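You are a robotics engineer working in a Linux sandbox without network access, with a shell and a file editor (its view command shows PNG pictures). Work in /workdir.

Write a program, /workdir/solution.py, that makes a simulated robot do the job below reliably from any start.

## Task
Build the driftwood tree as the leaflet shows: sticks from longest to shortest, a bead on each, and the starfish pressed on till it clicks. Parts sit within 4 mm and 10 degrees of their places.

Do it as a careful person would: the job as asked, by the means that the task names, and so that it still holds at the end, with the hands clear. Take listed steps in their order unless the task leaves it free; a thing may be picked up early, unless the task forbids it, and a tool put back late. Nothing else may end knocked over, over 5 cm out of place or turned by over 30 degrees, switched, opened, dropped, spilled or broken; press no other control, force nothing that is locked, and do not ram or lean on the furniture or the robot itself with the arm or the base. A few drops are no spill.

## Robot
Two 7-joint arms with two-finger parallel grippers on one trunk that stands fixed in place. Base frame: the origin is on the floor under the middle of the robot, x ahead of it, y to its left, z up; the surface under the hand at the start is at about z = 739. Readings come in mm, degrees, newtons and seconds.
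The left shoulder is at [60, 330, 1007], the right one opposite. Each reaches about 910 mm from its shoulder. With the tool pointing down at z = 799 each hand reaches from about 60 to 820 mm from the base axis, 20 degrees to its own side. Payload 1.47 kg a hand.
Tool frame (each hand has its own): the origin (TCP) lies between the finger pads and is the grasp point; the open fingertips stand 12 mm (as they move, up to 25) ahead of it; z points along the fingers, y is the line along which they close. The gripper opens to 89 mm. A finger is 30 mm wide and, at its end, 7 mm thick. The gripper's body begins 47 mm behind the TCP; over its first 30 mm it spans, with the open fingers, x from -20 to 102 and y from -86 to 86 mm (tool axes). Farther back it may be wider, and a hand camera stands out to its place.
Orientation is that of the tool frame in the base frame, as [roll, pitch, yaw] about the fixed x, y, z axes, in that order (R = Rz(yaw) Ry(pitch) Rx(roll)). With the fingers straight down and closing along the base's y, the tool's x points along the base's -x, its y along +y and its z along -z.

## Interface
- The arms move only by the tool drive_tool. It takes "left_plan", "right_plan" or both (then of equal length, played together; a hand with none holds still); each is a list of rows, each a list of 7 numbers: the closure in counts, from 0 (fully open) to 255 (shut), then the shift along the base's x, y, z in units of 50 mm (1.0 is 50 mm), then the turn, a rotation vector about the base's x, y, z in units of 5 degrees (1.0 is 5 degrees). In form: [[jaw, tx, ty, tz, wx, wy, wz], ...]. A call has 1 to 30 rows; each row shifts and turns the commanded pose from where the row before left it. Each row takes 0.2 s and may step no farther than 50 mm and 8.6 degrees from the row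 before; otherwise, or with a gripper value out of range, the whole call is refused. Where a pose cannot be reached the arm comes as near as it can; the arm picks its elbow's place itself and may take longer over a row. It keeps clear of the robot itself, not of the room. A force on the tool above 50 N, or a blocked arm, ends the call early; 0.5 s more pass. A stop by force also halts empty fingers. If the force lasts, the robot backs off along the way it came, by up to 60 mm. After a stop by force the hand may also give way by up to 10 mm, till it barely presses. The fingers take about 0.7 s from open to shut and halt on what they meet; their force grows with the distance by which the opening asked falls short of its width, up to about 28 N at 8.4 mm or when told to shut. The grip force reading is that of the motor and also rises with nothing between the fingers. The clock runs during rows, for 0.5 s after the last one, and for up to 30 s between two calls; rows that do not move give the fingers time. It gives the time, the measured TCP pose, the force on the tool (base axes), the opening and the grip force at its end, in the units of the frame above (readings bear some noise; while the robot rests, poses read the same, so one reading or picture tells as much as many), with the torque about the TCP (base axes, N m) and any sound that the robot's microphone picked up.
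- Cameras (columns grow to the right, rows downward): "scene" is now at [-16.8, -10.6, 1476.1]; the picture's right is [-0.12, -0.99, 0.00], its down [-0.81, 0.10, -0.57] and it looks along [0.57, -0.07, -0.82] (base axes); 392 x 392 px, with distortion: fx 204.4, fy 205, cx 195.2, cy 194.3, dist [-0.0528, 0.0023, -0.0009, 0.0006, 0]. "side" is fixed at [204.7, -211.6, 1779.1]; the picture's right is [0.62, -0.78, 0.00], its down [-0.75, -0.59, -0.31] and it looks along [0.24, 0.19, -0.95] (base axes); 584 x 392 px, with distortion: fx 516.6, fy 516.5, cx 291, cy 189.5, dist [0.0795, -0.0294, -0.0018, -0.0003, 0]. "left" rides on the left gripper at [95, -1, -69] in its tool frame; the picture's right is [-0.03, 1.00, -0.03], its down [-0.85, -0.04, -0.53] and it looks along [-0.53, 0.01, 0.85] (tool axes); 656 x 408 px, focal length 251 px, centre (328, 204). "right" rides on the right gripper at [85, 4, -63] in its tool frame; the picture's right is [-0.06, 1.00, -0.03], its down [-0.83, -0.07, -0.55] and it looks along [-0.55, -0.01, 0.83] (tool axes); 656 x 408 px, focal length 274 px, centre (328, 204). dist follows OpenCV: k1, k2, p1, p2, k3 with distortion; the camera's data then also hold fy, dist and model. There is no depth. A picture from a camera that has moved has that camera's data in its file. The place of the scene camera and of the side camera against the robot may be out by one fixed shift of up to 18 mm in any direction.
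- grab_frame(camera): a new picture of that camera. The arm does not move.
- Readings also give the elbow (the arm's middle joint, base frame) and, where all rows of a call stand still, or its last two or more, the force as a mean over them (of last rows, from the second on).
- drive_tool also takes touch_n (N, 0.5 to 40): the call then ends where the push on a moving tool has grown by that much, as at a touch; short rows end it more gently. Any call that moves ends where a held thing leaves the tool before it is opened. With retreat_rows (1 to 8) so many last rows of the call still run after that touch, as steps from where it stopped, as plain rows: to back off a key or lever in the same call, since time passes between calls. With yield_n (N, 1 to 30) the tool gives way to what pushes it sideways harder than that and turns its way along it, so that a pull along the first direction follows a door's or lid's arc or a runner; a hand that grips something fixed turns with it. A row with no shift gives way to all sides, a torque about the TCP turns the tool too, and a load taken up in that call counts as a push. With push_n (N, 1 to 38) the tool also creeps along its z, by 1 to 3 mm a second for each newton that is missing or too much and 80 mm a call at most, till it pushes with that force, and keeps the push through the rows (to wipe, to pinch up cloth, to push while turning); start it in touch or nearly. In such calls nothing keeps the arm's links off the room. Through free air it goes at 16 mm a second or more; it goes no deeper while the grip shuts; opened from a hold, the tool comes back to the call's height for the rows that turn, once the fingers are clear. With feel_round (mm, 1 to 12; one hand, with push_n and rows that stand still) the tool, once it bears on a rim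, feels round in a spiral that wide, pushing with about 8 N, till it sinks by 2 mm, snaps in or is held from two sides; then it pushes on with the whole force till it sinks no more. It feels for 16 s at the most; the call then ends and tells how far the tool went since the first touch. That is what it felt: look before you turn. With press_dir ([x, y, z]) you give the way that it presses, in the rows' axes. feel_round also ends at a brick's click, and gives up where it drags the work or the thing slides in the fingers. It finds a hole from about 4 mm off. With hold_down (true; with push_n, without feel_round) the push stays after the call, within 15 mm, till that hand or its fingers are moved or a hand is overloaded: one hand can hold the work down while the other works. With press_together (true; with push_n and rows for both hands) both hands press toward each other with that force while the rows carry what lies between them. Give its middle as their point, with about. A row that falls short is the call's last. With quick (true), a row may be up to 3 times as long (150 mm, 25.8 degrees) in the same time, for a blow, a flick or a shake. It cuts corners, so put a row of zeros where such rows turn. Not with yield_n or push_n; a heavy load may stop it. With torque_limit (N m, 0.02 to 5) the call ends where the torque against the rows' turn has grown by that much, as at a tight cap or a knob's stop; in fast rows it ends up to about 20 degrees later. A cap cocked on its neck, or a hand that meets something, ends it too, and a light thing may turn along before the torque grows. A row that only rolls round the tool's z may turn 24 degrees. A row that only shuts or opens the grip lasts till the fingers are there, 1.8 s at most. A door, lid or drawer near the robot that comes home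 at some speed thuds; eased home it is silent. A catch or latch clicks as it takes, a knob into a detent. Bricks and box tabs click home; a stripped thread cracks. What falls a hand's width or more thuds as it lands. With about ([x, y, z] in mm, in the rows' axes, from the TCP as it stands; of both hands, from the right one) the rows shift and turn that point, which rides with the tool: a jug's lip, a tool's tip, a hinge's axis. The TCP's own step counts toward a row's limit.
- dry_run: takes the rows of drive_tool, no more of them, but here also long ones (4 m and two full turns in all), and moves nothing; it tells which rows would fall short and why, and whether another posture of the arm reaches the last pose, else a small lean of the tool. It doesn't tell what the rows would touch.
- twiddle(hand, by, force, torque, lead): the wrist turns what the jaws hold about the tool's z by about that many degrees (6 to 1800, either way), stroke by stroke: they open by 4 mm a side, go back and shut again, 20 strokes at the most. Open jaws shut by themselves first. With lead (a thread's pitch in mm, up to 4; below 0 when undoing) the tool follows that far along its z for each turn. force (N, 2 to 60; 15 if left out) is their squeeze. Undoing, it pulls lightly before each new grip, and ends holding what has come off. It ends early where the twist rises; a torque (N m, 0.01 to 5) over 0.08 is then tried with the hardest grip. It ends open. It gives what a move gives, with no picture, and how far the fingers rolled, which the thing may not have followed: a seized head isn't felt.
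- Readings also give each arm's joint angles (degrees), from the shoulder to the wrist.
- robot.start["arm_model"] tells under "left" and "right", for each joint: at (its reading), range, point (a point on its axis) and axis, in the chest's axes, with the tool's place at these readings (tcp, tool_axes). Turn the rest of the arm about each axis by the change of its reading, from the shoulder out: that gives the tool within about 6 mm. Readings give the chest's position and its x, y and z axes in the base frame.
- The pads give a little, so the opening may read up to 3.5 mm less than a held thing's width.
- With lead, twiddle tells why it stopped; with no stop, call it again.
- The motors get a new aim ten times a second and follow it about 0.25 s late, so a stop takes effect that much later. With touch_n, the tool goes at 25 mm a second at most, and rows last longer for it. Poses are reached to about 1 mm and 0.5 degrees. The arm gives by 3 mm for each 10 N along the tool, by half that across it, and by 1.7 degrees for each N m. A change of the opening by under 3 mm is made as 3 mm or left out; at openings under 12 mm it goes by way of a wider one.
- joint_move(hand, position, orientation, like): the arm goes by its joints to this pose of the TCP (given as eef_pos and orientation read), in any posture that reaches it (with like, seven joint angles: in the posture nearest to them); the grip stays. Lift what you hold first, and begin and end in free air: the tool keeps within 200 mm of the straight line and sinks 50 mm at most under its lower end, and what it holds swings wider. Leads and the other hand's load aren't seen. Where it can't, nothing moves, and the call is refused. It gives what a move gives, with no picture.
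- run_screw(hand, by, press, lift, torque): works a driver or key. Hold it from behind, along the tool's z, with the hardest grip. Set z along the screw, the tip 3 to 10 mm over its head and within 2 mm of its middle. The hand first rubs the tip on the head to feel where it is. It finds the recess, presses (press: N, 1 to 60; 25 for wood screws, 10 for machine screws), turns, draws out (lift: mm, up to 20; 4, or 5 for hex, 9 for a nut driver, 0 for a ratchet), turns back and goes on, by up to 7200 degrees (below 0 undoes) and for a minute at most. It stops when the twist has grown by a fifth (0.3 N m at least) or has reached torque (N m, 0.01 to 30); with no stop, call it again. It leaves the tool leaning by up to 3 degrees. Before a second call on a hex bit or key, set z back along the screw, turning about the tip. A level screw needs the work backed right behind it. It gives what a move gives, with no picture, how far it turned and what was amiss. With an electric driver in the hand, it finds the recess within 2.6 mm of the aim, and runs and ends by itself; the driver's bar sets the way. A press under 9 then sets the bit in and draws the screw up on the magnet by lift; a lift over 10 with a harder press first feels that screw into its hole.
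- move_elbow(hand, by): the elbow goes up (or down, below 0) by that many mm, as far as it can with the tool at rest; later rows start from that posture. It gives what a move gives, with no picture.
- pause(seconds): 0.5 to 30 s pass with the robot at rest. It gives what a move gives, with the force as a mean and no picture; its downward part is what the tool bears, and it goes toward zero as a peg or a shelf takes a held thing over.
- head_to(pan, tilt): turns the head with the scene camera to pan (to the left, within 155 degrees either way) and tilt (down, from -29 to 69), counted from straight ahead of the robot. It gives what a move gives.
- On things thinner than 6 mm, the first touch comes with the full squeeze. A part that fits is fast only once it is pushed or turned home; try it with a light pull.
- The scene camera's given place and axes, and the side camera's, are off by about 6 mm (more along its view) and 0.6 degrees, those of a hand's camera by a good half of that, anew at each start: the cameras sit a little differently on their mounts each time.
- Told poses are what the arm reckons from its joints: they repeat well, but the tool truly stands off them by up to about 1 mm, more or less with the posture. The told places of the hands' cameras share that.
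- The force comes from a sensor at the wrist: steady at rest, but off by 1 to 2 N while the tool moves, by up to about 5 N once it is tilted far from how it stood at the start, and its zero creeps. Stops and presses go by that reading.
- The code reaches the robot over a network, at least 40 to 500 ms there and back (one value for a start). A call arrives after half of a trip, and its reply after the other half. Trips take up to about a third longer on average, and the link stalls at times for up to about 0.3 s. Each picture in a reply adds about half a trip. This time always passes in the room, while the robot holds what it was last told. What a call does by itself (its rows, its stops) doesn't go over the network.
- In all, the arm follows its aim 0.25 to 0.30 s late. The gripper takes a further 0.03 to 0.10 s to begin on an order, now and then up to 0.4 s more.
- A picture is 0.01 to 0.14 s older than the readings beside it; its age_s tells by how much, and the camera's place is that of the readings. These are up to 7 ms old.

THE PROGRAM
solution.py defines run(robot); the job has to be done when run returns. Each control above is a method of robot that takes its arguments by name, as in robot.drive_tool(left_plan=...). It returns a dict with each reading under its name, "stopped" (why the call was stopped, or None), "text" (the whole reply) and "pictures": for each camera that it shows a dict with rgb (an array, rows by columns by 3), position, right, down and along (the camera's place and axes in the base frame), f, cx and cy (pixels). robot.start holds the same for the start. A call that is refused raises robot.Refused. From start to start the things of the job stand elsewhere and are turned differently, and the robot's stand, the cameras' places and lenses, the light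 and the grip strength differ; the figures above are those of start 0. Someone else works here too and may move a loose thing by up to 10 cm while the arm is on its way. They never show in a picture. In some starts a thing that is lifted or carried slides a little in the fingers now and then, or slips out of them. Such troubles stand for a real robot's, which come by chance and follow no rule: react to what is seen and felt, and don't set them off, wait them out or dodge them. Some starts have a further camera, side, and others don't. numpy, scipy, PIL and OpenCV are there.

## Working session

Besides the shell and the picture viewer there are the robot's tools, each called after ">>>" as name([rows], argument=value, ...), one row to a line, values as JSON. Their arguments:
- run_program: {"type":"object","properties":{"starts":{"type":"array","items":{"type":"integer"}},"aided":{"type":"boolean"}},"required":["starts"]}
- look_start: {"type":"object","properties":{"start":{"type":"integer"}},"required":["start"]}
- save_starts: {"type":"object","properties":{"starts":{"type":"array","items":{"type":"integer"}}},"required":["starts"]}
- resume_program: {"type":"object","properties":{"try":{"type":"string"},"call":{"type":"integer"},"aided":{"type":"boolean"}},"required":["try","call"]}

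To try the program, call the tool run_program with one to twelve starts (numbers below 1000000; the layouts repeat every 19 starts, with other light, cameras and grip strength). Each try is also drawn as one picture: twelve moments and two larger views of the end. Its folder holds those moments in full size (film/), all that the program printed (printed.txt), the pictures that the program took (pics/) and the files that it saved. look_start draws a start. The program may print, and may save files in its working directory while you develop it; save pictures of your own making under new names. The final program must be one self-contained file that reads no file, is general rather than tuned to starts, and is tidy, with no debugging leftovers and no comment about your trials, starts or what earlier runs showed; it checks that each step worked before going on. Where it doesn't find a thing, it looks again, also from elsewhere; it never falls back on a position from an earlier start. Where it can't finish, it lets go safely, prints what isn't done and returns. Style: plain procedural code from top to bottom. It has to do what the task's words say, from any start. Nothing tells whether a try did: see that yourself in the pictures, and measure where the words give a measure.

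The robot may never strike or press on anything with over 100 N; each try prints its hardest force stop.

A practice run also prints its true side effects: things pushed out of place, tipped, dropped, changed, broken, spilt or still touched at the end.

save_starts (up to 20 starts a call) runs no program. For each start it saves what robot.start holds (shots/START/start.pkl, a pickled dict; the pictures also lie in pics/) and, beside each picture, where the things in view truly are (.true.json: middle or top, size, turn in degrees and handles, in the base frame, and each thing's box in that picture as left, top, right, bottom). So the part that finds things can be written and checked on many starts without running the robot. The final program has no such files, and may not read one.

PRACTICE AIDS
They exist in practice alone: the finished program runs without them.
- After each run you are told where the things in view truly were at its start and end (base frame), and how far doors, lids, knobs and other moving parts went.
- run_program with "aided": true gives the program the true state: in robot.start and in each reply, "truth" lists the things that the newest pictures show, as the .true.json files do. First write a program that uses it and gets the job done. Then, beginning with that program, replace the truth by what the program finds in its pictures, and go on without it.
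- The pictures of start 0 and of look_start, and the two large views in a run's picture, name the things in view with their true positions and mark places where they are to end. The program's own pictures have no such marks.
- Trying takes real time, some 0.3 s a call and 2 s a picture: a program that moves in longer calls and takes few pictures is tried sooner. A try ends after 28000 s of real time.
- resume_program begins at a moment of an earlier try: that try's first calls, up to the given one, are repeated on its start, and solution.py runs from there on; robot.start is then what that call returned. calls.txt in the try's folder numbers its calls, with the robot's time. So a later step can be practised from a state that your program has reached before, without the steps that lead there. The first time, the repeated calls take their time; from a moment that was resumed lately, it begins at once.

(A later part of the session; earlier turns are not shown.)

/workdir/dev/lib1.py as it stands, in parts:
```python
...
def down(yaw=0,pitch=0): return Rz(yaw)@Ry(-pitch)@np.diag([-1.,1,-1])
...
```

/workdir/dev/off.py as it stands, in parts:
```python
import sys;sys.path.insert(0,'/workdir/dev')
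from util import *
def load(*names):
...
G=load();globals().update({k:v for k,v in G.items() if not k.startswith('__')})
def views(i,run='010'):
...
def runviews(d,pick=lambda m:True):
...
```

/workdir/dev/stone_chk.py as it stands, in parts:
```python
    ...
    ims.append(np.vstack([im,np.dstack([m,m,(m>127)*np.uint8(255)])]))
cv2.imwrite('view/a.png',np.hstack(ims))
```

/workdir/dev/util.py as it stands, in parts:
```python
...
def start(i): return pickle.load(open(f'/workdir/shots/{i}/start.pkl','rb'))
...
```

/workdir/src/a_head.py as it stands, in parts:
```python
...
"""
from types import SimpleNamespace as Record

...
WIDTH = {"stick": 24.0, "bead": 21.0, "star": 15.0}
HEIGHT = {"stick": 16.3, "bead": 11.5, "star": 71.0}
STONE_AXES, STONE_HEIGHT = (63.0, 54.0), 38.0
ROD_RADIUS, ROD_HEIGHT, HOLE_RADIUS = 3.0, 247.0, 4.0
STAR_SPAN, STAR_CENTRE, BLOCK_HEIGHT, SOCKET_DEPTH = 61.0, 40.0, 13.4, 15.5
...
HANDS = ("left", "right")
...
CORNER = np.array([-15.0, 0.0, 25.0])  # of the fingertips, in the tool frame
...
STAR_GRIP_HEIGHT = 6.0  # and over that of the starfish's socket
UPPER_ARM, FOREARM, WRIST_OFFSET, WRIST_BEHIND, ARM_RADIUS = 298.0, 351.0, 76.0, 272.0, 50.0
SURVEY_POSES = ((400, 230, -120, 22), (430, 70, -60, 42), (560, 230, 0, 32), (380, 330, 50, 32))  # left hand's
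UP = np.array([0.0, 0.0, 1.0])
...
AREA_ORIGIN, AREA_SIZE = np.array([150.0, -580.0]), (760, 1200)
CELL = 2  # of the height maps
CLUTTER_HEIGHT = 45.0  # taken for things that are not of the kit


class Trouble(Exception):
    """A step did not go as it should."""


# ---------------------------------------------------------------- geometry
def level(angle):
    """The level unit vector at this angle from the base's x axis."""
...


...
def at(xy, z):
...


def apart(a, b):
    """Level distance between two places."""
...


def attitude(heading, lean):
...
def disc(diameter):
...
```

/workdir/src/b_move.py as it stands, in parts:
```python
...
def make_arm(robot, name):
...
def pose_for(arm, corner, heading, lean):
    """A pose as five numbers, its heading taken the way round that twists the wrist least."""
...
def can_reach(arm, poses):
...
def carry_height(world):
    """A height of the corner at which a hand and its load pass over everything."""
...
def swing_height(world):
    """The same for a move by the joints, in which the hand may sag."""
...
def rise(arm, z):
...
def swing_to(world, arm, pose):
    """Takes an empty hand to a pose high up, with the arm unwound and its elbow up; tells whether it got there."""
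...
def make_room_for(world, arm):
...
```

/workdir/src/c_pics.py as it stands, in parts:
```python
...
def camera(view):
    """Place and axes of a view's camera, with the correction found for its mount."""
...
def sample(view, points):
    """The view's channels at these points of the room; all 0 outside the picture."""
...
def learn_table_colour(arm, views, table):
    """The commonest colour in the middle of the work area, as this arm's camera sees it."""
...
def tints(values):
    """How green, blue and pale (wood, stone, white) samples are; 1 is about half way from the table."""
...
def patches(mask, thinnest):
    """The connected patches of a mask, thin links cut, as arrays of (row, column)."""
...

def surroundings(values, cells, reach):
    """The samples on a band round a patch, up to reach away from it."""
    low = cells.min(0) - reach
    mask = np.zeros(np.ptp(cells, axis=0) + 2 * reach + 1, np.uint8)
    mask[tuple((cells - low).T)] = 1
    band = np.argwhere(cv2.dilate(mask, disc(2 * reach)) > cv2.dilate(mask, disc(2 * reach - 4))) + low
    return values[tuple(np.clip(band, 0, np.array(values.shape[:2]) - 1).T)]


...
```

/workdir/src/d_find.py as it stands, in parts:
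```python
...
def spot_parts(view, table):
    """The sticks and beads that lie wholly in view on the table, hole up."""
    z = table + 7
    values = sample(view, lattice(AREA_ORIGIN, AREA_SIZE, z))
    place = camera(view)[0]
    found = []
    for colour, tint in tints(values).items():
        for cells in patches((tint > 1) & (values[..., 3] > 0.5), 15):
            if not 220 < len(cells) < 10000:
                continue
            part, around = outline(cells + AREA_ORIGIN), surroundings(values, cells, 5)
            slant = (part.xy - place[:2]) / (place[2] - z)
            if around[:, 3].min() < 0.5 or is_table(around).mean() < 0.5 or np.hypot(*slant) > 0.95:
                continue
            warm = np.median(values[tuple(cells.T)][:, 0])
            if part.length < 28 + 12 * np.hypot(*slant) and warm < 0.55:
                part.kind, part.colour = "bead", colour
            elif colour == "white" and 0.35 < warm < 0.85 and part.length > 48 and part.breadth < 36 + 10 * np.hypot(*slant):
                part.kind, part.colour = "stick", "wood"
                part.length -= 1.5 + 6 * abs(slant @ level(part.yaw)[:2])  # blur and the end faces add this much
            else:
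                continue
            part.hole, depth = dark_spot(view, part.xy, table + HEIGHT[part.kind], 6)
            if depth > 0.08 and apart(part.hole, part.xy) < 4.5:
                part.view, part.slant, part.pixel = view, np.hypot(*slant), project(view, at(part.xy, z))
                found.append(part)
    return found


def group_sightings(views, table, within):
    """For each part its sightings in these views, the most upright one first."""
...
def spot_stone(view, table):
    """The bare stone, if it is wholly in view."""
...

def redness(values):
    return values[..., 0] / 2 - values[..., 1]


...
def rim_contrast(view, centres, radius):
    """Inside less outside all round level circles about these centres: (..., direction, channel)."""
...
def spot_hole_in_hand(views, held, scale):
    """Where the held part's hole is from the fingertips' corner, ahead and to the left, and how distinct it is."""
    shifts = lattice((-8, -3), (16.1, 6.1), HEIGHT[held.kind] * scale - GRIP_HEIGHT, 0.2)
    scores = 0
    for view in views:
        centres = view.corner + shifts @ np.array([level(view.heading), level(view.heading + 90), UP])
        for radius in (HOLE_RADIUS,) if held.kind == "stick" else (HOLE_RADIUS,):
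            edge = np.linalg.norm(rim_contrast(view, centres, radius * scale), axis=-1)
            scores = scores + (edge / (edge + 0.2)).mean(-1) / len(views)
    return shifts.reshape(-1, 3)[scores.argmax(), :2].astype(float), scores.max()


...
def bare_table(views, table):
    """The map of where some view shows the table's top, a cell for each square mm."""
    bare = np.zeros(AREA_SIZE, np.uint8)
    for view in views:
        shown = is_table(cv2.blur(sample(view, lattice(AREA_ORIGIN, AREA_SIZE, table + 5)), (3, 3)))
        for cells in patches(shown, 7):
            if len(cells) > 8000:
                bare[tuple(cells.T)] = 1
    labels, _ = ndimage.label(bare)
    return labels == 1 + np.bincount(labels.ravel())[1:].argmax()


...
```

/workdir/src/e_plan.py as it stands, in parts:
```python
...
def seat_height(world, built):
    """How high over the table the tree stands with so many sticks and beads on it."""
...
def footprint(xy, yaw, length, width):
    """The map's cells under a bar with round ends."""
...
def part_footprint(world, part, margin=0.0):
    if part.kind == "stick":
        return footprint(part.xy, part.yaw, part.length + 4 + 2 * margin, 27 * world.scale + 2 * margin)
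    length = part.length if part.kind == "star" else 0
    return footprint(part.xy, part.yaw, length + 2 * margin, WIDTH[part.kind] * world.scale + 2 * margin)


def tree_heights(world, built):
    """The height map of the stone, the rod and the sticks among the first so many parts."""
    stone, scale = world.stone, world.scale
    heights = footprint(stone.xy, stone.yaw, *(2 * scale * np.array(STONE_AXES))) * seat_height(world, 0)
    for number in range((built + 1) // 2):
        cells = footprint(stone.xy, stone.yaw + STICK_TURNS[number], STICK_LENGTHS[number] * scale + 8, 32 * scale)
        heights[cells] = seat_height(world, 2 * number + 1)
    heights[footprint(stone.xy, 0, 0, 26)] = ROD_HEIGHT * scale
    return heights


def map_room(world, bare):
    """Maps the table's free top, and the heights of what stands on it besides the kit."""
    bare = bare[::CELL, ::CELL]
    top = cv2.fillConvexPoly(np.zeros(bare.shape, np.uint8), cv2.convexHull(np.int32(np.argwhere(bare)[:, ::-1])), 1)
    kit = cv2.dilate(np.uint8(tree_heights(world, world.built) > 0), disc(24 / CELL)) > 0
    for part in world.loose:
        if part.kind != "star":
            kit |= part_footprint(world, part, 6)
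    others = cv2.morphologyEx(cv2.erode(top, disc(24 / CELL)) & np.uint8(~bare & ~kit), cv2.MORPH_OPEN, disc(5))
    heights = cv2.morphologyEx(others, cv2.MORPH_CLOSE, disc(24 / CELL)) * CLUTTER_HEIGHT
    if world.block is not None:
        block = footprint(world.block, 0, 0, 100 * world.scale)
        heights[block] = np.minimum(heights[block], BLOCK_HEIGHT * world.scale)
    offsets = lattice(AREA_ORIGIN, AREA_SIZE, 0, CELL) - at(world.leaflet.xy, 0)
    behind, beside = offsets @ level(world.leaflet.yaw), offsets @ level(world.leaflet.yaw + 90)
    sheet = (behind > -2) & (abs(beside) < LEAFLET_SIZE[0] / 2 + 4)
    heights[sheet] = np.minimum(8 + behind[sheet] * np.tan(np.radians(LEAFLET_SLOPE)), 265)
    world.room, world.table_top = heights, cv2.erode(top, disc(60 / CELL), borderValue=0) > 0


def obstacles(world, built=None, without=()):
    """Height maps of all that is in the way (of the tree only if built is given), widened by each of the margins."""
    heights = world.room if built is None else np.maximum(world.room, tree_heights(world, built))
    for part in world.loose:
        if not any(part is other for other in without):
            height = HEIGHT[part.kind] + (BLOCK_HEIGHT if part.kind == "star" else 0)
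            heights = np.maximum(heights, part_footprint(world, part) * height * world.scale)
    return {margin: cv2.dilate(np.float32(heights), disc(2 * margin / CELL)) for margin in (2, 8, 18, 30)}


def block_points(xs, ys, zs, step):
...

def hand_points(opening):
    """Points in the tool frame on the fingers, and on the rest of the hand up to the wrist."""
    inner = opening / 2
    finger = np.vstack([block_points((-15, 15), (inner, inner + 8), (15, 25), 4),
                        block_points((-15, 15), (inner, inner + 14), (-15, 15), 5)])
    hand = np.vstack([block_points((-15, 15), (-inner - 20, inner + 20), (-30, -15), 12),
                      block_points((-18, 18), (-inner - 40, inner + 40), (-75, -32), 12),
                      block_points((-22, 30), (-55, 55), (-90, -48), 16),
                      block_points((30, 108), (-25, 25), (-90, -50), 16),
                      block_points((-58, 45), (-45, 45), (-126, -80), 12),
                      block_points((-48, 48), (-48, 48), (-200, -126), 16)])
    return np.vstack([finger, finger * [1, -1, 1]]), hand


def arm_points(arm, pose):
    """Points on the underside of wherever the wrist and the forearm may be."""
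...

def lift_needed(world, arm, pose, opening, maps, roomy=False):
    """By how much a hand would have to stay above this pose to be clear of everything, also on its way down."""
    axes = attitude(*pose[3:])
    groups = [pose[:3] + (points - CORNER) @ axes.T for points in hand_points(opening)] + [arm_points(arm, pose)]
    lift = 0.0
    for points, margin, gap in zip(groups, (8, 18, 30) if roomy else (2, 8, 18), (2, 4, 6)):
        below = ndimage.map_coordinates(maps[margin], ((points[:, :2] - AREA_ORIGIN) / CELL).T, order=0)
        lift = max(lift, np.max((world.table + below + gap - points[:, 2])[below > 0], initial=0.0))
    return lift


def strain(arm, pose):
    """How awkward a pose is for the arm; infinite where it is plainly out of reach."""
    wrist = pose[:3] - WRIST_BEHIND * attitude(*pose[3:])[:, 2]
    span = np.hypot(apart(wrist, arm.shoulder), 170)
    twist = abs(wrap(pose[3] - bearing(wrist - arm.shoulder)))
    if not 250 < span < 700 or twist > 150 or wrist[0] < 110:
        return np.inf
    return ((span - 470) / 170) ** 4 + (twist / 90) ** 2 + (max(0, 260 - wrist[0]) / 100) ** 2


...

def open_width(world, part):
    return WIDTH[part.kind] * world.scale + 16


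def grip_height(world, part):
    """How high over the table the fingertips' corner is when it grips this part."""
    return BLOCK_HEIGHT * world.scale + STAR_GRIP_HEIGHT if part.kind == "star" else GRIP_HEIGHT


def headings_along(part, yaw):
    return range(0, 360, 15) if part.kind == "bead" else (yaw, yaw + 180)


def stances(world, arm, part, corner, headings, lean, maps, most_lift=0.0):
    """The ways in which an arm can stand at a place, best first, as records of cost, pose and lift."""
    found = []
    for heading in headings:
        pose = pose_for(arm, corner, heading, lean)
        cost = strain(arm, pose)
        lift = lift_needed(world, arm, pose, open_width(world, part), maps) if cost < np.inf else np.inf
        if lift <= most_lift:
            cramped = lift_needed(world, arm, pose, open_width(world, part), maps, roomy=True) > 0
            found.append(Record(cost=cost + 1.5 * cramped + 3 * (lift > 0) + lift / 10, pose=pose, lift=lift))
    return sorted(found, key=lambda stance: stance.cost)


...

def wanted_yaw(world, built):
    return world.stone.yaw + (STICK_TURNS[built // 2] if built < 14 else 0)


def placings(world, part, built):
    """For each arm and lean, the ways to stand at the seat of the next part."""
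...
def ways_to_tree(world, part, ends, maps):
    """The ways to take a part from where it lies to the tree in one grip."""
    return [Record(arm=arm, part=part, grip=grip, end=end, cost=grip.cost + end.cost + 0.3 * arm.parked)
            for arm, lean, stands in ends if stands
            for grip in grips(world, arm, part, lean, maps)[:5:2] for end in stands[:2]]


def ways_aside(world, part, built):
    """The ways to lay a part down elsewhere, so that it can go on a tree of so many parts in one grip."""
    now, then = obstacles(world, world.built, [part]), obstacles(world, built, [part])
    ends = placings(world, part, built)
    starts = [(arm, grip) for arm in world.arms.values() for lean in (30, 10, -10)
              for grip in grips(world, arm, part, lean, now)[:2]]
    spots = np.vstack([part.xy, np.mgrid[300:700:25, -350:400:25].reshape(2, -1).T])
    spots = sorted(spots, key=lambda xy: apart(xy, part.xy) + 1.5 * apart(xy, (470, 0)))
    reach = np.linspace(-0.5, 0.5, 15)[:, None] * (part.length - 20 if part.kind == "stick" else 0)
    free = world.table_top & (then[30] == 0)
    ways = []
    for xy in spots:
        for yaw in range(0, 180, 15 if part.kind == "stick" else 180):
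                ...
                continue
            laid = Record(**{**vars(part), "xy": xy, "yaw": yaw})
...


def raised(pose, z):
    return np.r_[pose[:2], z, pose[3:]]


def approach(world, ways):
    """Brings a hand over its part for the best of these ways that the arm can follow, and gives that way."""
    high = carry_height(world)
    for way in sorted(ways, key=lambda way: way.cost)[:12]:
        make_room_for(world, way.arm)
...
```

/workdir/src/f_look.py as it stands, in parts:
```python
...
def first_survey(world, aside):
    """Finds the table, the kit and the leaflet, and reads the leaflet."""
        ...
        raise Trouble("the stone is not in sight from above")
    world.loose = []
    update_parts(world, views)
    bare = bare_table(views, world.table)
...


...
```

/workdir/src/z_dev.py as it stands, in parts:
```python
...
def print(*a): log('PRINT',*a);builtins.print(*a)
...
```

```bash
cd /workdir && python - <<'EOF'
import re
p='src/d_find.py';s=open(p).read()
s=s.replace('''    place = camera(view)[0]
    found = []
    for colour, tint in tints(values).items():
        for cells in patches((tint > 1) & (values[..., 3] > 0.5), 15):''','''    place = camera(view)[0]
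    on_table = cv2.erode(convex_hull(bare_table([view], table)), disc(5)) & (values[..., 3] > 0.5)
    found = []
    for colour, tint in tints(values).items():
        for cells in patches((tint > 1) & on_table, 15):''')
s=s.replace('''    labels, _ = ndimage.label(bare)
    return labels == 1 + np.bincount(labels.ravel())[1:].argmax()''','''    labels, _ = ndimage.label(bare)
    return labels == 1 + np.bincount(labels.ravel(), minlength=2)[1:].argmax()''')
s=s.replace('''def redness(values):''','''def stone_direction(view, stone, table):
    """The stone's long axis, from both the oval and the squarish part of its outline as seen from above."""
    turns, radii = np.arange(0, 360, 3), np.arange(0.28, 0.6, 0.002) * stone.length
    rays = at(stone.xy, table + STONE_HEIGHT / 2) + radii[:, None] * np.array([[level(stone.yaw + turn)] for turn in turns])
    waves = np.fft.rfft(radii[(sample(view, rays)[..., 0] > 0.16).argmin(1)])
    return stone.yaw - np.degrees(0.65 * np.angle(waves[2]) / 2 + 0.35 * np.clip(np.angle(-waves[4]), -0.6, 0.6) / 4)


def redness(values):''')
open(p,'w').write(s)
p='src/c_pics.py';s=open(p).read()
s=s.replace('''def surroundings(values''','''def convex_hull(mask):
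    hull = np.zeros(mask.shape, np.uint8)
    return cv2.fillConvexPoly(hull, cv2.convexHull(cv2.findNonZero(np.uint8(mask))), 1) if mask.any() else hull


def surroundings(values''')
open(p,'w').write(s)
p='src/e_plan.py';s=open(p).read()
s=s.replace("top = cv2.fillConvexPoly(np.zeros(bare.shape, np.uint8), cv2.convexHull(np.int32(np.argwhere(bare)[:, ::-1])), 1)","top = convex_hull(bare)")
open(p,'w').write(s)
p='src/f_look.py';s=open(p).read()
s=s.replace('''    world.loose = []
''','''    world.stone.yaw = stone_direction(views[-1], world.stone, world.table)
    world.loose = []
''')
open(p,'w').write(s)
EOF
cat > dev/worlds.py <<'EOF'
"""replays first_survey offline for each layout -> worlds/N.pkl"""
import sys,os;sys.path.insert(0,'/workdir/dev')
from off import *
os.makedirs('worlds',exist_ok=True)
RUN={1:'012',4:'013',5:'013',**{k:'014' for k in(8,10,12,13,14,15,16,17,18)}}
def build(i,d=None):
    class R: start=start(i%19)
    w=Record(arms={h:make_arm(R,h) for h in HANDS},table=739.,scale=1.16,built=0,loose=[],block=None,held=None,busy_at=None)
    d=d or (f'{RUN[i]}_start{i}' if i in RUN else None)
    V=runviews(d)[:10] if d else views(i)[1]
    for v in V: v.arm=w.arms[v.arm.name]
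    def sweep(w,aside):
        for a in w.arms.values(): learn_table_colour(a,[v for v in V[:8] if v.arm is a],w.table)
        return V[:8]
    def look_from(w,xy,h=None,lean=32):
        if lean!=32: return V[9] if d else V[8]
        return V[8] if d else min((v for v in V[:8] if spot_stone(v,w.table)),key=lambda v:apart(v.told_place,xy))
    G['sweep']=sweep;G['look_from']=look_from
    try: first_survey(w,0)
    except Trouble as e: print(i,'TROUBLE',e)
    return w,V
if __name__=='__main__':
  for i in map(int,sys.argv[1:]):
    w,V=build(i)
    strip=lambda r:Record(**{k:v for k,v in vars(r).items() if k not in('robot','view')})
    pickle.dump(Record(**{**vars(w),'arms':{k:strip(a) for k,a in w.arms.items()},'loose':[strip(p) for p in w.loose]}),open(f'worlds/{i}.pkl','wb'))
    n=[len(g) for g in group_sightings(V[:8],w.table,10)]
    print(i,len(w.loose),'sightings',sorted(n)[:4],''.join(c[0] for c in w.colours))
EOF
(python dev/worlds.py $(seq 0 9) > /tmp/a.txt &  python dev/worlds.py $(seq 10 18) > /tmp/b.txt; wait); cat /tmp/a.txt /tmp/b.txt
cat > dev/maps.py <<'EOF'
import sys;sys.path.insert(0,'/workdir/dev')
from off import *
ims=[]
for i in range(19):
    w=pickle.load(open(f'worlds/{i}.pkl','rb'));h=obstacles(w,0)[2]
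    im=np.dstack([np.uint8(w.table_top)*90,np.uint8(np.sqrt(h/280)*255),np.uint8(np.sqrt(w.room/280)*255)])[::-1,::-1]
    im=cv2.resize(im,None,fx=.62,fy=.62,interpolation=cv2.INTER_AREA);cv2.putText(im,str(i),(2,14),0,.5,(255,255,255));im[0]=im[:,0]=255;ims.append(im)
ims.append(ims[0]*0)
cv2.imwrite('view/a.png',np.vstack([np.hstack(ims[k:k+5]) for k in range(0,20,5)]))
EOF
python dev/maps.py
```

```text
0 15 sightings [2, 2, 3, 3] gbwgbwg
1 15 sightings [2, 2, 3, 3] gwbgwbg
2 15 sightings [3, 3, 3, 3] gbwgbwg
3 15 sightings [1, 3, 3, 3] gbwgbwg
4 15 sightings [1, 2, 2, 3] gbwgbwg
5 15 sightings [2, 3, 3, 3] gwbgwbg
6 15 sightings [3, 3, 3, 3] gwbgwbg
7 15 sightings [2, 2, 2, 3] gwbgwbg
8 15 sightings [2, 3, 3, 3] gbwgbwg
9 15 sightings [1, 2, 2, 3] gbwgbwg
10 15 sightings [2, 2, 4, 4] gwbgwbg
11 15 sightings [2, 2, 3, 3] gbwgbwg
12 15 sightings [2, 3, 4, 4] gbwgbwg
13 15 sightings [3, 3, 3, 3] gbwgbwg
14 15 sightings [2, 2, 3, 3] gwbgwbg
15 15 sightings [2, 2, 3, 3] gwbgwbg
16 15 sightings [2, 3, 3, 3] gwbgwbg
17 15 sightings [2, 3, 3, 3] gwbgwbg
18 15 sightings [3, 3, 3, 3] gbwgbwg
```

View /workdir/view/a.png

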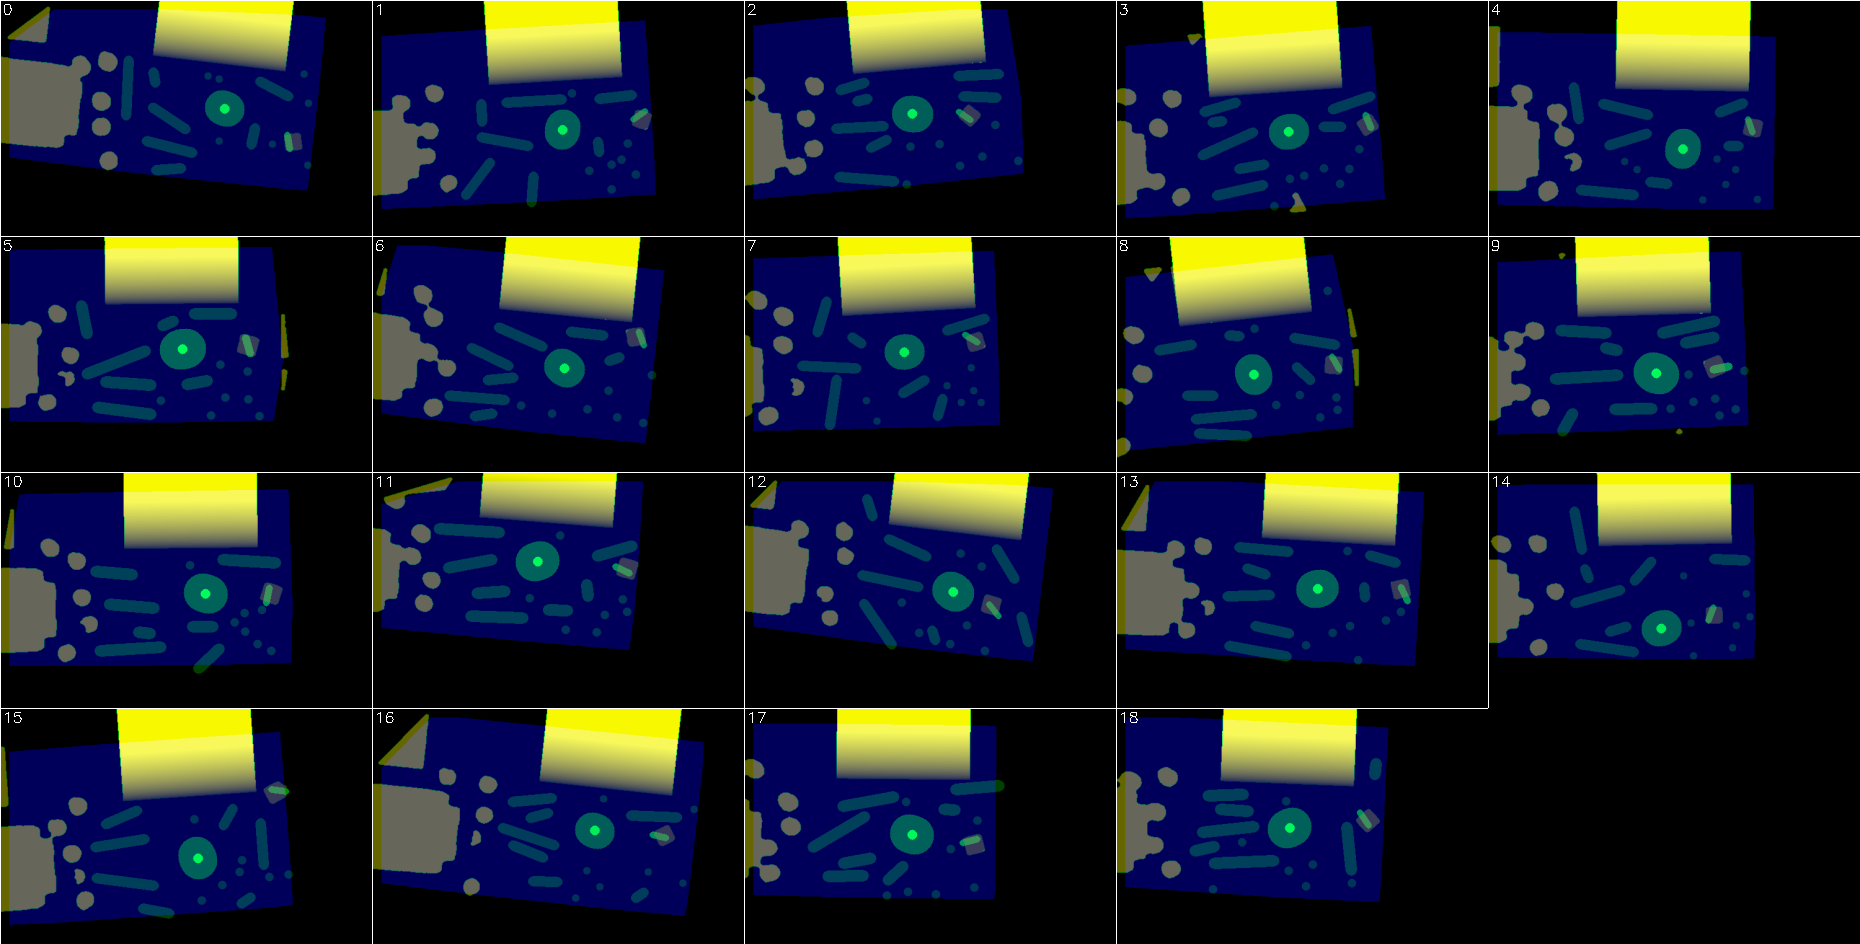

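```bash
cd /workdir && python - <<'EOF'
p='src/e_plan.py';s=open(p).read()
a=s.index('def lift_needed');b=s.index('def strain')
s=s[:a]+'''def lift_needed(world, arm, pose, opening, maps):
    """By how much a hand would have to stay above this pose to be clear of everything, also on its way down.
    There is one height map for the fingers, one for the rest of the hand and one for the arm."""
    axes = attitude(*pose[3:])
    groups = [pose[:3] + (points - CORNER) @ axes.T for points in hand_points(round(opening))] + [arm_points(arm, pose)]
    lift = 0.0
    for points, heights, gap in zip(groups, maps, (2, 4, 6)):
        below = ndimage.map_coordinates(heights, ((points[:, :2] - AREA_ORIGIN) / CELL).T, order=0)
        lift = max(lift, np.max((world.table + below + gap - points[:, 2])[below > 0], initial=0.0))
    return lift


'''+s[b:]
s=s.replace('def hand_points(opening):','@lru_cache\ndef hand_points(opening):')
s=s.replace('''    finger = np.vstack([block_points((-15, 15), (inner, inner + 8), (15, 25), 4),
                        block_points((-15, 15), (inner, inner + 14), (-15, 15), 5)])''','''    finger = block_points((-15, 15), (0, 7), (-15, 25), 5)
    finger[:, 1] = inner + finger[:, 1] * np.interp(finger[:, 2], (-15, 25), (2, 1))''')
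s=s.replace("for margin in (2, 8, 18, 30)}","for margin in (0, 2, 4, 8, 18, 30)}")
s=s.replace('''    heights = footprint(stone.xy, stone.yaw, *(2 * scale * np.array(STONE_AXES))) * seat_height(world, 0)
''','''    heights = sum(footprint(stone.xy, stone.yaw, *(size * scale * STONE_SIZE)) * share * seat_height(world, 0)
                  for size, share in ((1.02, 0.7), (0.9, 0.3)))
''')
s=s.replace("part.length + 4 + 2 * margin, 27 * world.scale","part.length + 2 * margin, 25 * world.scale")
a=s.index('def open_width');b=s.index('def grip_height')
s=s[:a]+s[b:]
a=s.index('def stances');b=s.index('def wanted_yaw')
s=s[:a]+'''def stances(world, arm, part, place, headings, lean, maps, short=0.0, most_lift=0.0):
    """The ways in which a hand can stand round a part at a place, or that far short of it, best first."""
    found = []
    for heading in headings:
        pose = pose_for(arm, place - short * level(heading), heading, lean)
        cost, fits = strain(arm, pose), []
        for slack, margins, penalty in CLEARANCES if cost < np.inf else ():
            opening = WIDTH[part.kind] * world.scale + slack
            lift = lift_needed(world, arm, pose, opening, [maps[margin] for margin in margins])
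            if lift > most_lift:
                break
            fits.append(Record(cost=cost + penalty + 3 * (lift > 0) + lift / 10, pose=pose, short=short,
                               opening=opening, lift=lift))
        found += cheapest(fits, 1)
    return cheapest(found)


def grips(world, arm, part, lean, maps, short=0.0):
    place = at(part.xy, world.table + grip_height(world, part))
    return stances(world, arm, part, place, headings_along(part, part.yaw), lean, maps, short)


'''+s[b:]
s=s.replace('def headings_along','''def cheapest(options, count=None):
    return sorted(options, key=lambda option: option.cost)[:count]


def headings_along''')
a=s.index('def ways_aside');b=s.index('def raised')
s=s[:a]+'''def loose_grips(world, arm, part, maps):
    """The ways to grip a part only to lay it elsewhere: with any lean, and a stick also off its middle."""
    found = []
    for lean in (30, 45, 15, 58, 0, -15):
        for share in (0, 0.18, 0.36) if part.kind == "stick" else (0,):
            for grip in grips(world, arm, part, lean, maps, share * part.length)[:2]:
                grip.cost += abs(30 - lean) / 40 + 3 * share
                found.append(grip)
    return cheapest(found)


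def ways_aside(world, part, built):
    """The ways to lay a part down elsewhere, so that it can go on a tree of so many parts in one grip."""
    now, then = obstacles(world, world.built, [part]), obstacles(world, built, [part])
    ends = placings(world, part, built)
    starts = [(arm, grip) for arm in world.arms.values() for grip in loose_grips(world, arm, part, now)[:3]]
    spots = np.vstack([part.xy, np.mgrid[300:700:20, -360:400:20].reshape(2, -1).T])
    spots = sorted(spots, key=lambda xy: apart(xy, part.xy) + 1.5 * apart(xy, (470, 0)))
    reach = np.linspace(-0.5, 0.5, 15)[:, None] * (part.length - 20 if part.kind == "stick" else 0)
    free = world.table_top & (then[30] == 0)
    ways = []
    for xy in spots:
        for yaw in range(0, 180, 15 if part.kind == "stick" else 180):
            if not ndimage.map_coordinates(free, ((xy + reach * level(yaw)[:2] - AREA_ORIGIN) / CELL).T, order=0).all():
                continue
            laid = Record(**{**vars(part), "xy": xy, "yaw": yaw})
            for onward in cheapest(ways_to_tree(world, laid, ends, then), 1):
                ways += cheapest([Record(arm=arm, part=part, grip=grip, end=end, laid=laid,
                                         cost=DETOUR_COST + grip.cost + end.cost + onward.cost + apart(xy, part.xy) / 300)
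                                  for arm, grip in starts
                                  for end in grips(world, arm, laid, grip.pose[4], now, grip.short)[:1]], 2)
        if len(ways) > 30 or not starts:
            break
    return ways


'''+s[b:]
s=s.replace("grip=grip, end=end, cost=grip.cost + end.cost + 0.3","grip=grip, end=end, laid=None, cost=grip.cost + end.cost + 0.3")
s=s.replace("for way in sorted(ways, key=lambda way: way.cost)[:12]:","for way in cheapest(ways, 12):")
open(p,'w').write(s)
p='src/a_head.py';s=open(p).read()
s=s.replace("from types","from functools import lru_cache\nfrom types")
s=s.replace("STONE_AXES, STONE_HEIGHT = (63.0, 54.0), 38.0","STONE_SIZE, STONE_HEIGHT = np.array([126.0, 108.0]), 38.0")
s=s.replace("3.0, 247.0, 4.0","3.0, 247.0, 3.6")
s=s.replace('''not of the kit
''','''not of the kit

# Grades of room round a hand, tightest first: the opening over the part's width, the margins
# for the fingers, the hand and the arm, and what the grade adds to the cost of a way.
CLEARANCES = ((6, (0, 0, 8), 12), (8, (2, 4, 18), 3.5), (14, (2, 8, 18), 1.5), (16, (8, 18, 30), 0))
DETOUR_COST = 5.0  # of laying a part down and taking it anew
''')
open(p,'w').write(s)
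EOF
cat > src/h_run.py <<'EOF'
# ---------------------------------------------------------------- the job

def parts_for(world, built):
    """The loose parts that would do as the next one on a tree of so many."""
    if built == 14:
        return [part for part in world.loose if part.kind == "star"]
    if built % 2:
        return [part for part in world.loose if part.colour == world.colours[built // 2]]
    return [part for part in world.loose if part.kind == "stick" and part.number == built // 2]


def last_turn(world, part):
    """How many parts the tree will have, at the most, when this one is due."""
    return max((built for built in range(15) if any(part is other for other in parts_for(world, built))), default=0)


def is_shut_in(world, part):
    """Whether the branches will keep the hands from a part by the time of its turn."""
    turn = last_turn(world, part)
    if part.kind == "star" or turn <= world.built or apart(part.xy, world.stone.xy) > 220:
        return False
    maps = obstacles(world, turn, world.loose)
    covered = (tree_heights(world, turn)[part_footprint(world, part, 4)] > seat_height(world, 0) + 1).any()
    return covered or all(grip.cost > 7 for arm in world.arms.values() for grip in loose_grips(world, arm, part, maps))


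def choose_way(world):
    """Decides what to move next and brings a hand over it: a part that the next stick would shut in,
    else the part that is due, to the tree or to a better place, else a part that lies in its way."""
    if world.built in (0, 2, 4):
        for part in world.loose:
            way = is_shut_in(world, part) and approach(world, ways_aside(world, part, last_turn(world, part)))
            if way:
                return way
    parts = parts_for(world, world.built)
    if not parts:
        raise Trouble("the next part is not in sight")
    ways = [way for part in parts for way in
            ways_to_tree(world, part, placings(world, part, world.built), obstacles(world, world.built, [part]))]
    way = (approach(world, [way for way in ways if way.cost < DETOUR_COST + 3])
           or approach(world, ways + ways_aside(world, parts[0], world.built)))
    for other in sorted(world.loose, key=lambda other: apart(other.xy, parts[0].xy))[1:4]:
        way = way or approach(world, ways_aside(world, other, last_turn(world, other)))
    if not way:
        raise Trouble(f"no hand can get at the next {parts[0].kind}")
    return way


def run(robot):
    world = Record(arms={name: make_arm(robot, name) for name in HANDS}, table=739.0, scale=1.16,
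                   built=0, loose=[], block=None, held=None)
    for arm in world.arms.values():
        rise(arm, swing_height(world))
    first_survey(world, 0)
EOF
cat > dev/plan_sim.py <<'EOF'
import sys;sys.path.insert(0,'/workdir/dev')
from off import *
import time
def sim(w):
    out=[]
    G['approach']=lambda w,ways:min(ways,key=lambda a:a.cost,default=None)
    try:
        for _ in range(30):
            if w.built==15:break
            t=time.time();way=choose_way(w);part=way.part;t=time.time()-t
            if way.laid:
                out.append('[@%d ASIDE %s%s %s->%s lean %d sh %d g%.0f %.0f %.0fs]'%(w.built,part.kind[0],part.number if part.kind=='stick' else '',part.xy.astype(int),way.laid.xy.astype(int),way.grip.pose[4],way.grip.short,way.grip.cost,way.cost,t))
                part.xy,part.yaw=way.laid.xy,way.laid.yaw
            else:
                if way.cost>4.5 or way.end.lift or w.built==14: out.append('%s%d%s:%.0f+%.0f%s'%(part.kind[:4],w.built,way.arm.name[0],way.grip.cost,way.end.cost,' LIFT%d'%way.end.lift if way.end.lift else ''))
                w.loose=[p for p in w.loose if p is not part];w.built+=1
            for a in w.arms.values():a.parked=a is not way.arm
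    except Trouble as e: out.append('FAIL@%d '%w.built+str(e))
    return out
if __name__=='__main__':
    for f in sys.argv[1:]:
        t=time.time();print(f,*sim(pickle.load(open(f'worlds/{f}.pkl' if f.isdigit() else f,'rb'))),round(time.time()-t),'s',flush=True)
EOF
cat > dev/both.sh <<'EOF'
#!/bin/bash
export OMP_NUM_THREADS=1 OPENBLAS_NUM_THREADS=1
python $1 $(seq 0 9) > /tmp/a.txt 2>&1 &  python $1 $(seq 10 18) > /tmp/b.txt 2>&1; wait; cat /tmp/a.txt /tmp/b.txt
EOF
chmod +x dev/both.sh; dev/both.sh dev/plan_sim.py | cut -c1-600
```

```text
0 [@0 ASIDE b [663 -51]->[600  40] lean 45 sh 0 g1 7 2s] [@0 ASIDE s0 [624 208]->[620 180] lean 15 sh 0 g0 8 1s] [@11 ASIDE b [654 -88]->[480 -20] lean 30 sh 0 g6 12 1s] star14r:1+0 7 s
1 [@0 ASIDE b [608 -26]->[520 100] lean 30 sh 0 g2 8 2s] [@0 ASIDE s0 [582  95]->[580  60] lean 30 sh 0 g1 7 1s] [@2 ASIDE s1 [452 190]->[460 160] lean 15 sh 0 g1 7 1s] [@4 ASIDE s2 [332 276]->[440 140] lean -15 sh 0 g1 8 1s] [@6 ASIDE s3 [ 596 -167]->[ 560 -120] lean 0 sh 23 g2 8 0s] star14r:2+0 8 s
2 [@2 ASIDE s1 [498 245]->[380  40] lean 15 sh 0 g1 9 1s] stic4r:6+0 star14r:0+1 3 s
3 [@0 ASIDE s5 [500 -79]->[460 -80] lean 15 sh 0 g1 7 1s] [@0 ASIDE s0 [445 258]->[520 180] lean 30 sh 0 g1 8 1s] stic2r:2+4 [@4 ASIDE s2 [ 577 -141]->[ 380 -160] lean 15 sh 27 g2 13 1s] [@6 ASIDE s3 [563 282]->[520 220] lean 30 sh 0 g4 14 0s] star14r:0+1 5 s
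4 stic2l:3+1 [@4 ASIDE s2 [458 166]->[480 100] lean 30 sh 0 g1 7 1s] [@6 ASIDE s3 [575 334]->[500 100] lean 30 sh 45 g5 12 0s] [@8 ASIDE s4 [ 561 -166]->[ 540 -120] lean 0 sh 37 g3 11 0s] [@12 ASIDE s6 [ 437 -173]->[ 460 -140] lean 15 sh 0 g2 8 0s] star14r:0+1 6 s
5 [@0 ASIDE s6 [626  77]->[640 120] lean 45 sh 23 g5 14 1s] [@0 ASIDE s0 [501 244]->[560 260] lean 30 sh 0 g1 10 1s] [@4 ASIDE s2 [433 204]->[440 200] lean 15 sh 0 g1 7 1s] [@6 ASIDE s3 [658 -68]->[400  80] lean 15 sh 26 g6 14 0s] star14r:0+1 6 s
6 [@0 ASIDE s1 [583 138]->[420 100] lean 0 sh 0 g2 9 1s] [@0 ASIDE s0 [387 280]->[400 300] lean 30 sh 0 g0 7 1s] [@4 ASIDE s2 [519 237]->[560 180] lean 30 sh 0 g1 8 1s] [@6 ASIDE s3 [594 -75]->[580 -60] lean 15 sh 0 g1 9 0s] [@12 ASIDE s6 [ 512 -163]->[ 512 -163] lean 15 sh 0 g2 7 0s] star14r:0+0 7 s
7 [@0 ASIDE s0 [486 343]->[480 240] lean 15 sh 0 g1 8 1s] [@2 ASIDE s1 [372 330]->[420 180] lean 0 sh 0 g1 9 1s] [@4 ASIDE s2 [622 -96]->[540 -40] lean 45 sh 54 g4 10 1s] [@6 ASIDE s3 [647 367]->[520 -60] lean 30 sh 0 g0 9 0s] stic12l:6+1 star14r:0+1 5 s
8 [@4 ASIDE s2 [568 -21]->[580  40] lean 15 sh 0 g1 10 1s] [@6 ASIDE s3 [549 427]->[400  40] lean 30 sh 0 g1 10 0s] [@12 ASIDE s6 [587 237]->[480   0] lean 30 sh 10 g5 12 0s] bead13r:4+0 star14r:0+0 4 s
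9 [@0 ASIDE b [461 -28]->[320 -80] lean 0 sh 0 g3 9 2s] [@0 ASIDE s0 [453 300]->[480 300] lean 15 sh 0 g1 7 1s] stic2l:4+1 [@4 ASIDE s2 [600 310]->[540 300] lean 15 sh 30 g2 10 1s] [@6 ASIDE s3 [350 149]->[360 140] lean 15 sh 0 g1 7 0s] [@10 ASIDE s5 [307 362]->[360 120] lean 0 sh 0 g2 10 0s] star14r:1+0 7 s
10 [@0 ASIDE b [608   6]->[520 100] lean 30 sh 0 g2 8 2s] [@4 ASIDE s2 [475 193]->[460 140] lean 30 sh 0 g0 6 1s] [@6 ASIDE s3 [582 250]->[520 160] lean 30 sh 0 g1 8 0s] star14r:0+0 6 s
11 [@0 ASIDE b [704  11]->[600 -40] lean 30 sh 0 g2 8 2s] [@0 ASIDE s0 [720 305]->[380 200] lean 0 sh 0 g4 14 1s] [@4 ASIDE s2 [612 302]->[420 140] lean 30 sh 0 g1 10 1s] [@6 ASIDE s3 [ 654 -163]->[ 460 -120] lean 15 sh 51 g6 12 0s] star14r:1+4 6 s
12 [@0 ASIDE s0 [557 146]->[620 200] lean 30 sh 0 g1 8 1s] [@4 ASIDE s2 [664  90]->[640  80] lean 0 sh 0 g4 14 1s] [@8 ASIDE s4 [ 400 -287]->[400 -60] lean 0 sh 19 g1 10 0s] [@10 ASIDE s5 [794 213]->[500  80] lean 45 sh 30 g5 13 0s] star14r:2+0 6 s
13 [@2 ASIDE s1 [659 142]->[660 240] lean 30 sh 33 g3 8 1s] [@4 ASIDE s2 [509 190]->[520 200] lean 30 sh 0 g1 7 1s] star14r:0+1 5 s
14 [@0 ASIDE b [422 -36]->[520  40] lean 58 sh 0 g3 11 2s] [@0 ASIDE s0 [341 235]->[340 240] lean 30 sh 0 g0 10 1s] stic0l:4+1 [@4 ASIDE s2 [719 327]->[500 140] lean 30 sh 53 g1 9 1s] stic12r:5+1 star14r:3+1 6 s
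15 [@0 ASIDE b [549  -7]->[560  60] lean 30 sh 0 g0 6 2s] [@0 ASIDE s0 [348 214]->[400 100] lean 30 sh 0 g0 9 1s] [@2 ASIDE s1 [473 231]->[460 120] lean 30 sh 0 g1 8 1s] [@6 ASIDE s3 [555 227]->[500 120] lean 30 sh 0 g1 8 0s] [@10 ASIDE s5 [ 556 -117]->[ 540 -100] lean 15 sh 0 g2 9 0s] bead13l:5+0 star14r:1+0 7 s
16 [@0 ASIDE s0 [494 113]->[400 180] lean 30 sh 0 g2 8 1s] [@2 ASIDE s1 [ 559 -290]->[440   0] lean 45 sh 62 g5 15 1s] [@4 ASIDE s2 [612 102]->[460  20] lean 30 sh 0 g1 8 0s] [@6 ASIDE s3 [445 114]->[460  60] lean 30 sh 0 g0 6 0s] bead11r:4+0 star14r:1+0 5 s
17 [@0 ASIDE s0 [509 312]->[480 300] lean 30 sh 0 g1 9 1s] [@2 ASIDE s1 [607 218]->[540 240] lean 30 sh 0 g1 8 1s] [@6 ASIDE s3 [367 290]->[380   0] lean 30 sh 49 g3 11 0s] [@11 ASIDE b [606  95]->[620  20] lean 30 sh 0 g3 10 1s] bead13r:13+0 star14r:1+0 9 s
18 [@0 ASIDE b [608  69]->[440 -40] lean -15 sh 0 g15 21 2s] [@0 ASIDE s0 [412 206]->[380 180] lean 30 sh 0 g0 8 1s] [@2 ASIDE s1 [517 257]->[400 200] lean 15 sh 0 g1 10 1s] [@6 ASIDE s3 [627 265]->[400  80] lean 0 sh 0 g3 13 0s] stic12r:4+1 star14r:0+1 8 s
```

```bash
cd /workdir && python - <<'EOF'
p='src/a_head.py';s=open(p).read()
s=s.replace("(6, (0, 0, 8), 12)","(6, (0, 0, 8), 20)")
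s=s.replace('''UPPER_ARM,''','''PAD_MIDDLE = {58: 0, 45: 0, 30: 2.5, 15: 6, 0: 15, -15: 24}  # ahead of the corner at a part's height, by lean
UPPER_ARM,''')
open(p,'w').write(s)
p='src/e_plan.py';s=open(p).read()
s=s.replace('''    for lean in (30, 45, 15, 58, 0, -15):''','''    for lean, middle in PAD_MIDDLE.items():''')
s=s.replace("maps, share * part.length)[:2]","maps, middle + share * part.length)[:2]")
s=s.replace("for share in (0, 0.18, 0.36) if","for share in (0, 0.15, 0.3) if")
s=s.replace('''    place = at(part.xy, world.table + grip_height(world, part))
''','''    dip = 2 * CORNER[0] * np.sin(np.radians(min(lean, 0)))  # leaning back, the other corner is the lower one
    place = at(part.xy, world.table + grip_height(world, part) + dip)
''')
a=s.index('def approach')
s=s[:a]+'''def passage_height(world, way):
    """How high the corner has to go to carry a part over to another place on the table."""
    maps = obstacles(world, world.built, [way.part])
    lifts = []
    for pose in np.linspace(way.grip.pose, way.end.pose, 25):
        load = footprint((pose[:3] + way.grip.short * level(pose[3]))[:2], pose[3], way.part.length, WIDTH["stick"])
        lifts += [maps[18][load].max(), lift_needed(world, way.arm, pose, way.grip.opening, [maps[30]] * 3)]
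    return min(way.grip.pose[2] + max(lifts) + 25, carry_height(world))


def rod_tip(world):
    return at(world.stone.xy, world.table + ROD_HEIGHT * world.scale)


def aiming_poses(world, heading, lean):
    """Poses to both sides of the rod's tip, from which the camera sees it past the held part."""
    return [np.r_[rod_tip(world) + 28 * UP - 25 * level(heading) + side * level(heading + 90), heading, lean]
            for side in (38, -38)]


def approach(world, ways):
    """Brings a hand over its part for the best of these ways that the arm can follow, and gives that way.
    Ways like one that has failed count as worse."""
    def cost(way):
        return way.cost + sum(2 for bad in world.failed for mine, its in ((way.grip, bad.grip), (way.end, bad.end))
                              if bad.arm is way.arm and abs(mine.pose - its.pose).max() < 20)

    high = carry_height(world)
    for way in sorted(ways, key=cost)[:12]:
        make_room_for(world, way.arm)
        grip, end = way.grip.pose, way.end.pose
        carrying = [raised(end, high)] if way.laid else aiming_poses(world, *end[3:])
        if swing_to(world, way.arm, raised(grip, swing_height(world))) and can_reach(
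                way.arm, [grip, raised(grip, high), *carrying, end, raised(end, swing_height(world))]):
            return way
    return None


'''
open(p,'w').write(s)
p='src/d_find.py';s=open(p).read()
s=s.replace('''        for radius in (HOLE_RADIUS,) if held.kind == "stick" else (HOLE_RADIUS,):
            edge = np.linalg.norm(rim_contrast(view, centres, radius * scale), axis=-1)
            scores = scores + (edge / (edge + 0.2)).mean(-1) / len(views)
''','''        edge = np.linalg.norm(rim_contrast(view, centres, HOLE_RADIUS * scale), axis=-1)
        scores = scores + (edge / (edge + 0.2)).mean(-1) / len(views)
''')
open(p,'w').write(s)
EOF
cat dev/aimviews.py; python dev/aimviews.py 012_start1 013_start4; dev/both.sh dev/plan_sim.py | grep -o -e "^[0-9]* " -e "FAIL.*" -e "[^]]* g[12][0-9] [^]]*]" -e "[a-z0-9]*:[0-9][0-9][^ ]*" -e "Error.*"| tr '\n' ' '
```

```text
import sys;sys.path.insert(0,'/workdir/dev')
from off import *
rows=[]
for d in sys.argv[1:]:
    V=runviews(d,lambda m:m['by']=='aim_at_rod' and m['held']!='star')
    for vs in zip(V[::2],V[1::2]):
        m=vs[0].m;tip,c=spot_rod_tip(vs,at(m.stone,m.table+247*m.scale),8,m.scale);h,c2=spot_hole_in_hand(vs,Record(kind=m.held),m.scale);r=[]
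        for v in vs:
            im=rgbat(v,lattice(tip[:2]-9,(18,18),tip[2],.125),1.2);cv2.circle(im,(72,72),int(24*m.scale),(0,0,255));cv2.putText(im,'%d %.2f'%(m.n,c),(2,12),0,.4,(0,255,255));r.append(im)
        for v in vs:
            P=lattice((-12,-12),(24,24),HEIGHT[m.held]*m.scale-GRIP_HEIGHT,1/6)[:144,:144]
            im=rgbat(v,v.corner+P@np.array([level(v.heading),level(v.heading+90),UP]),1.8);cv2.circle(im,(int(72+h[1]*6),int(72+h[0]*6)),int(6*HOLE_RADIUS*m.scale),(0,0,255));cv2.putText(im,'%.2f'%c2,(2,12),0,.4,(0,255,255));r.append(im)
        rows.append(np.hstack(r))
while len(rows)%3:rows.append(rows[0]*0)
cv2.imwrite('/workdir/view/a.png',np.vstack([np.hstack(rows[k:k+3]) for k in range(0,len(rows),3)]))
0  1  2  3  4  5   lean 30 sh 12 g21 29 1s] 6  7  8  9  10  11  12   lean 30 sh 2 g21 29 0s] 13  14  15  16  17  bead13r:21+0 18  bead13l:21+0 
```

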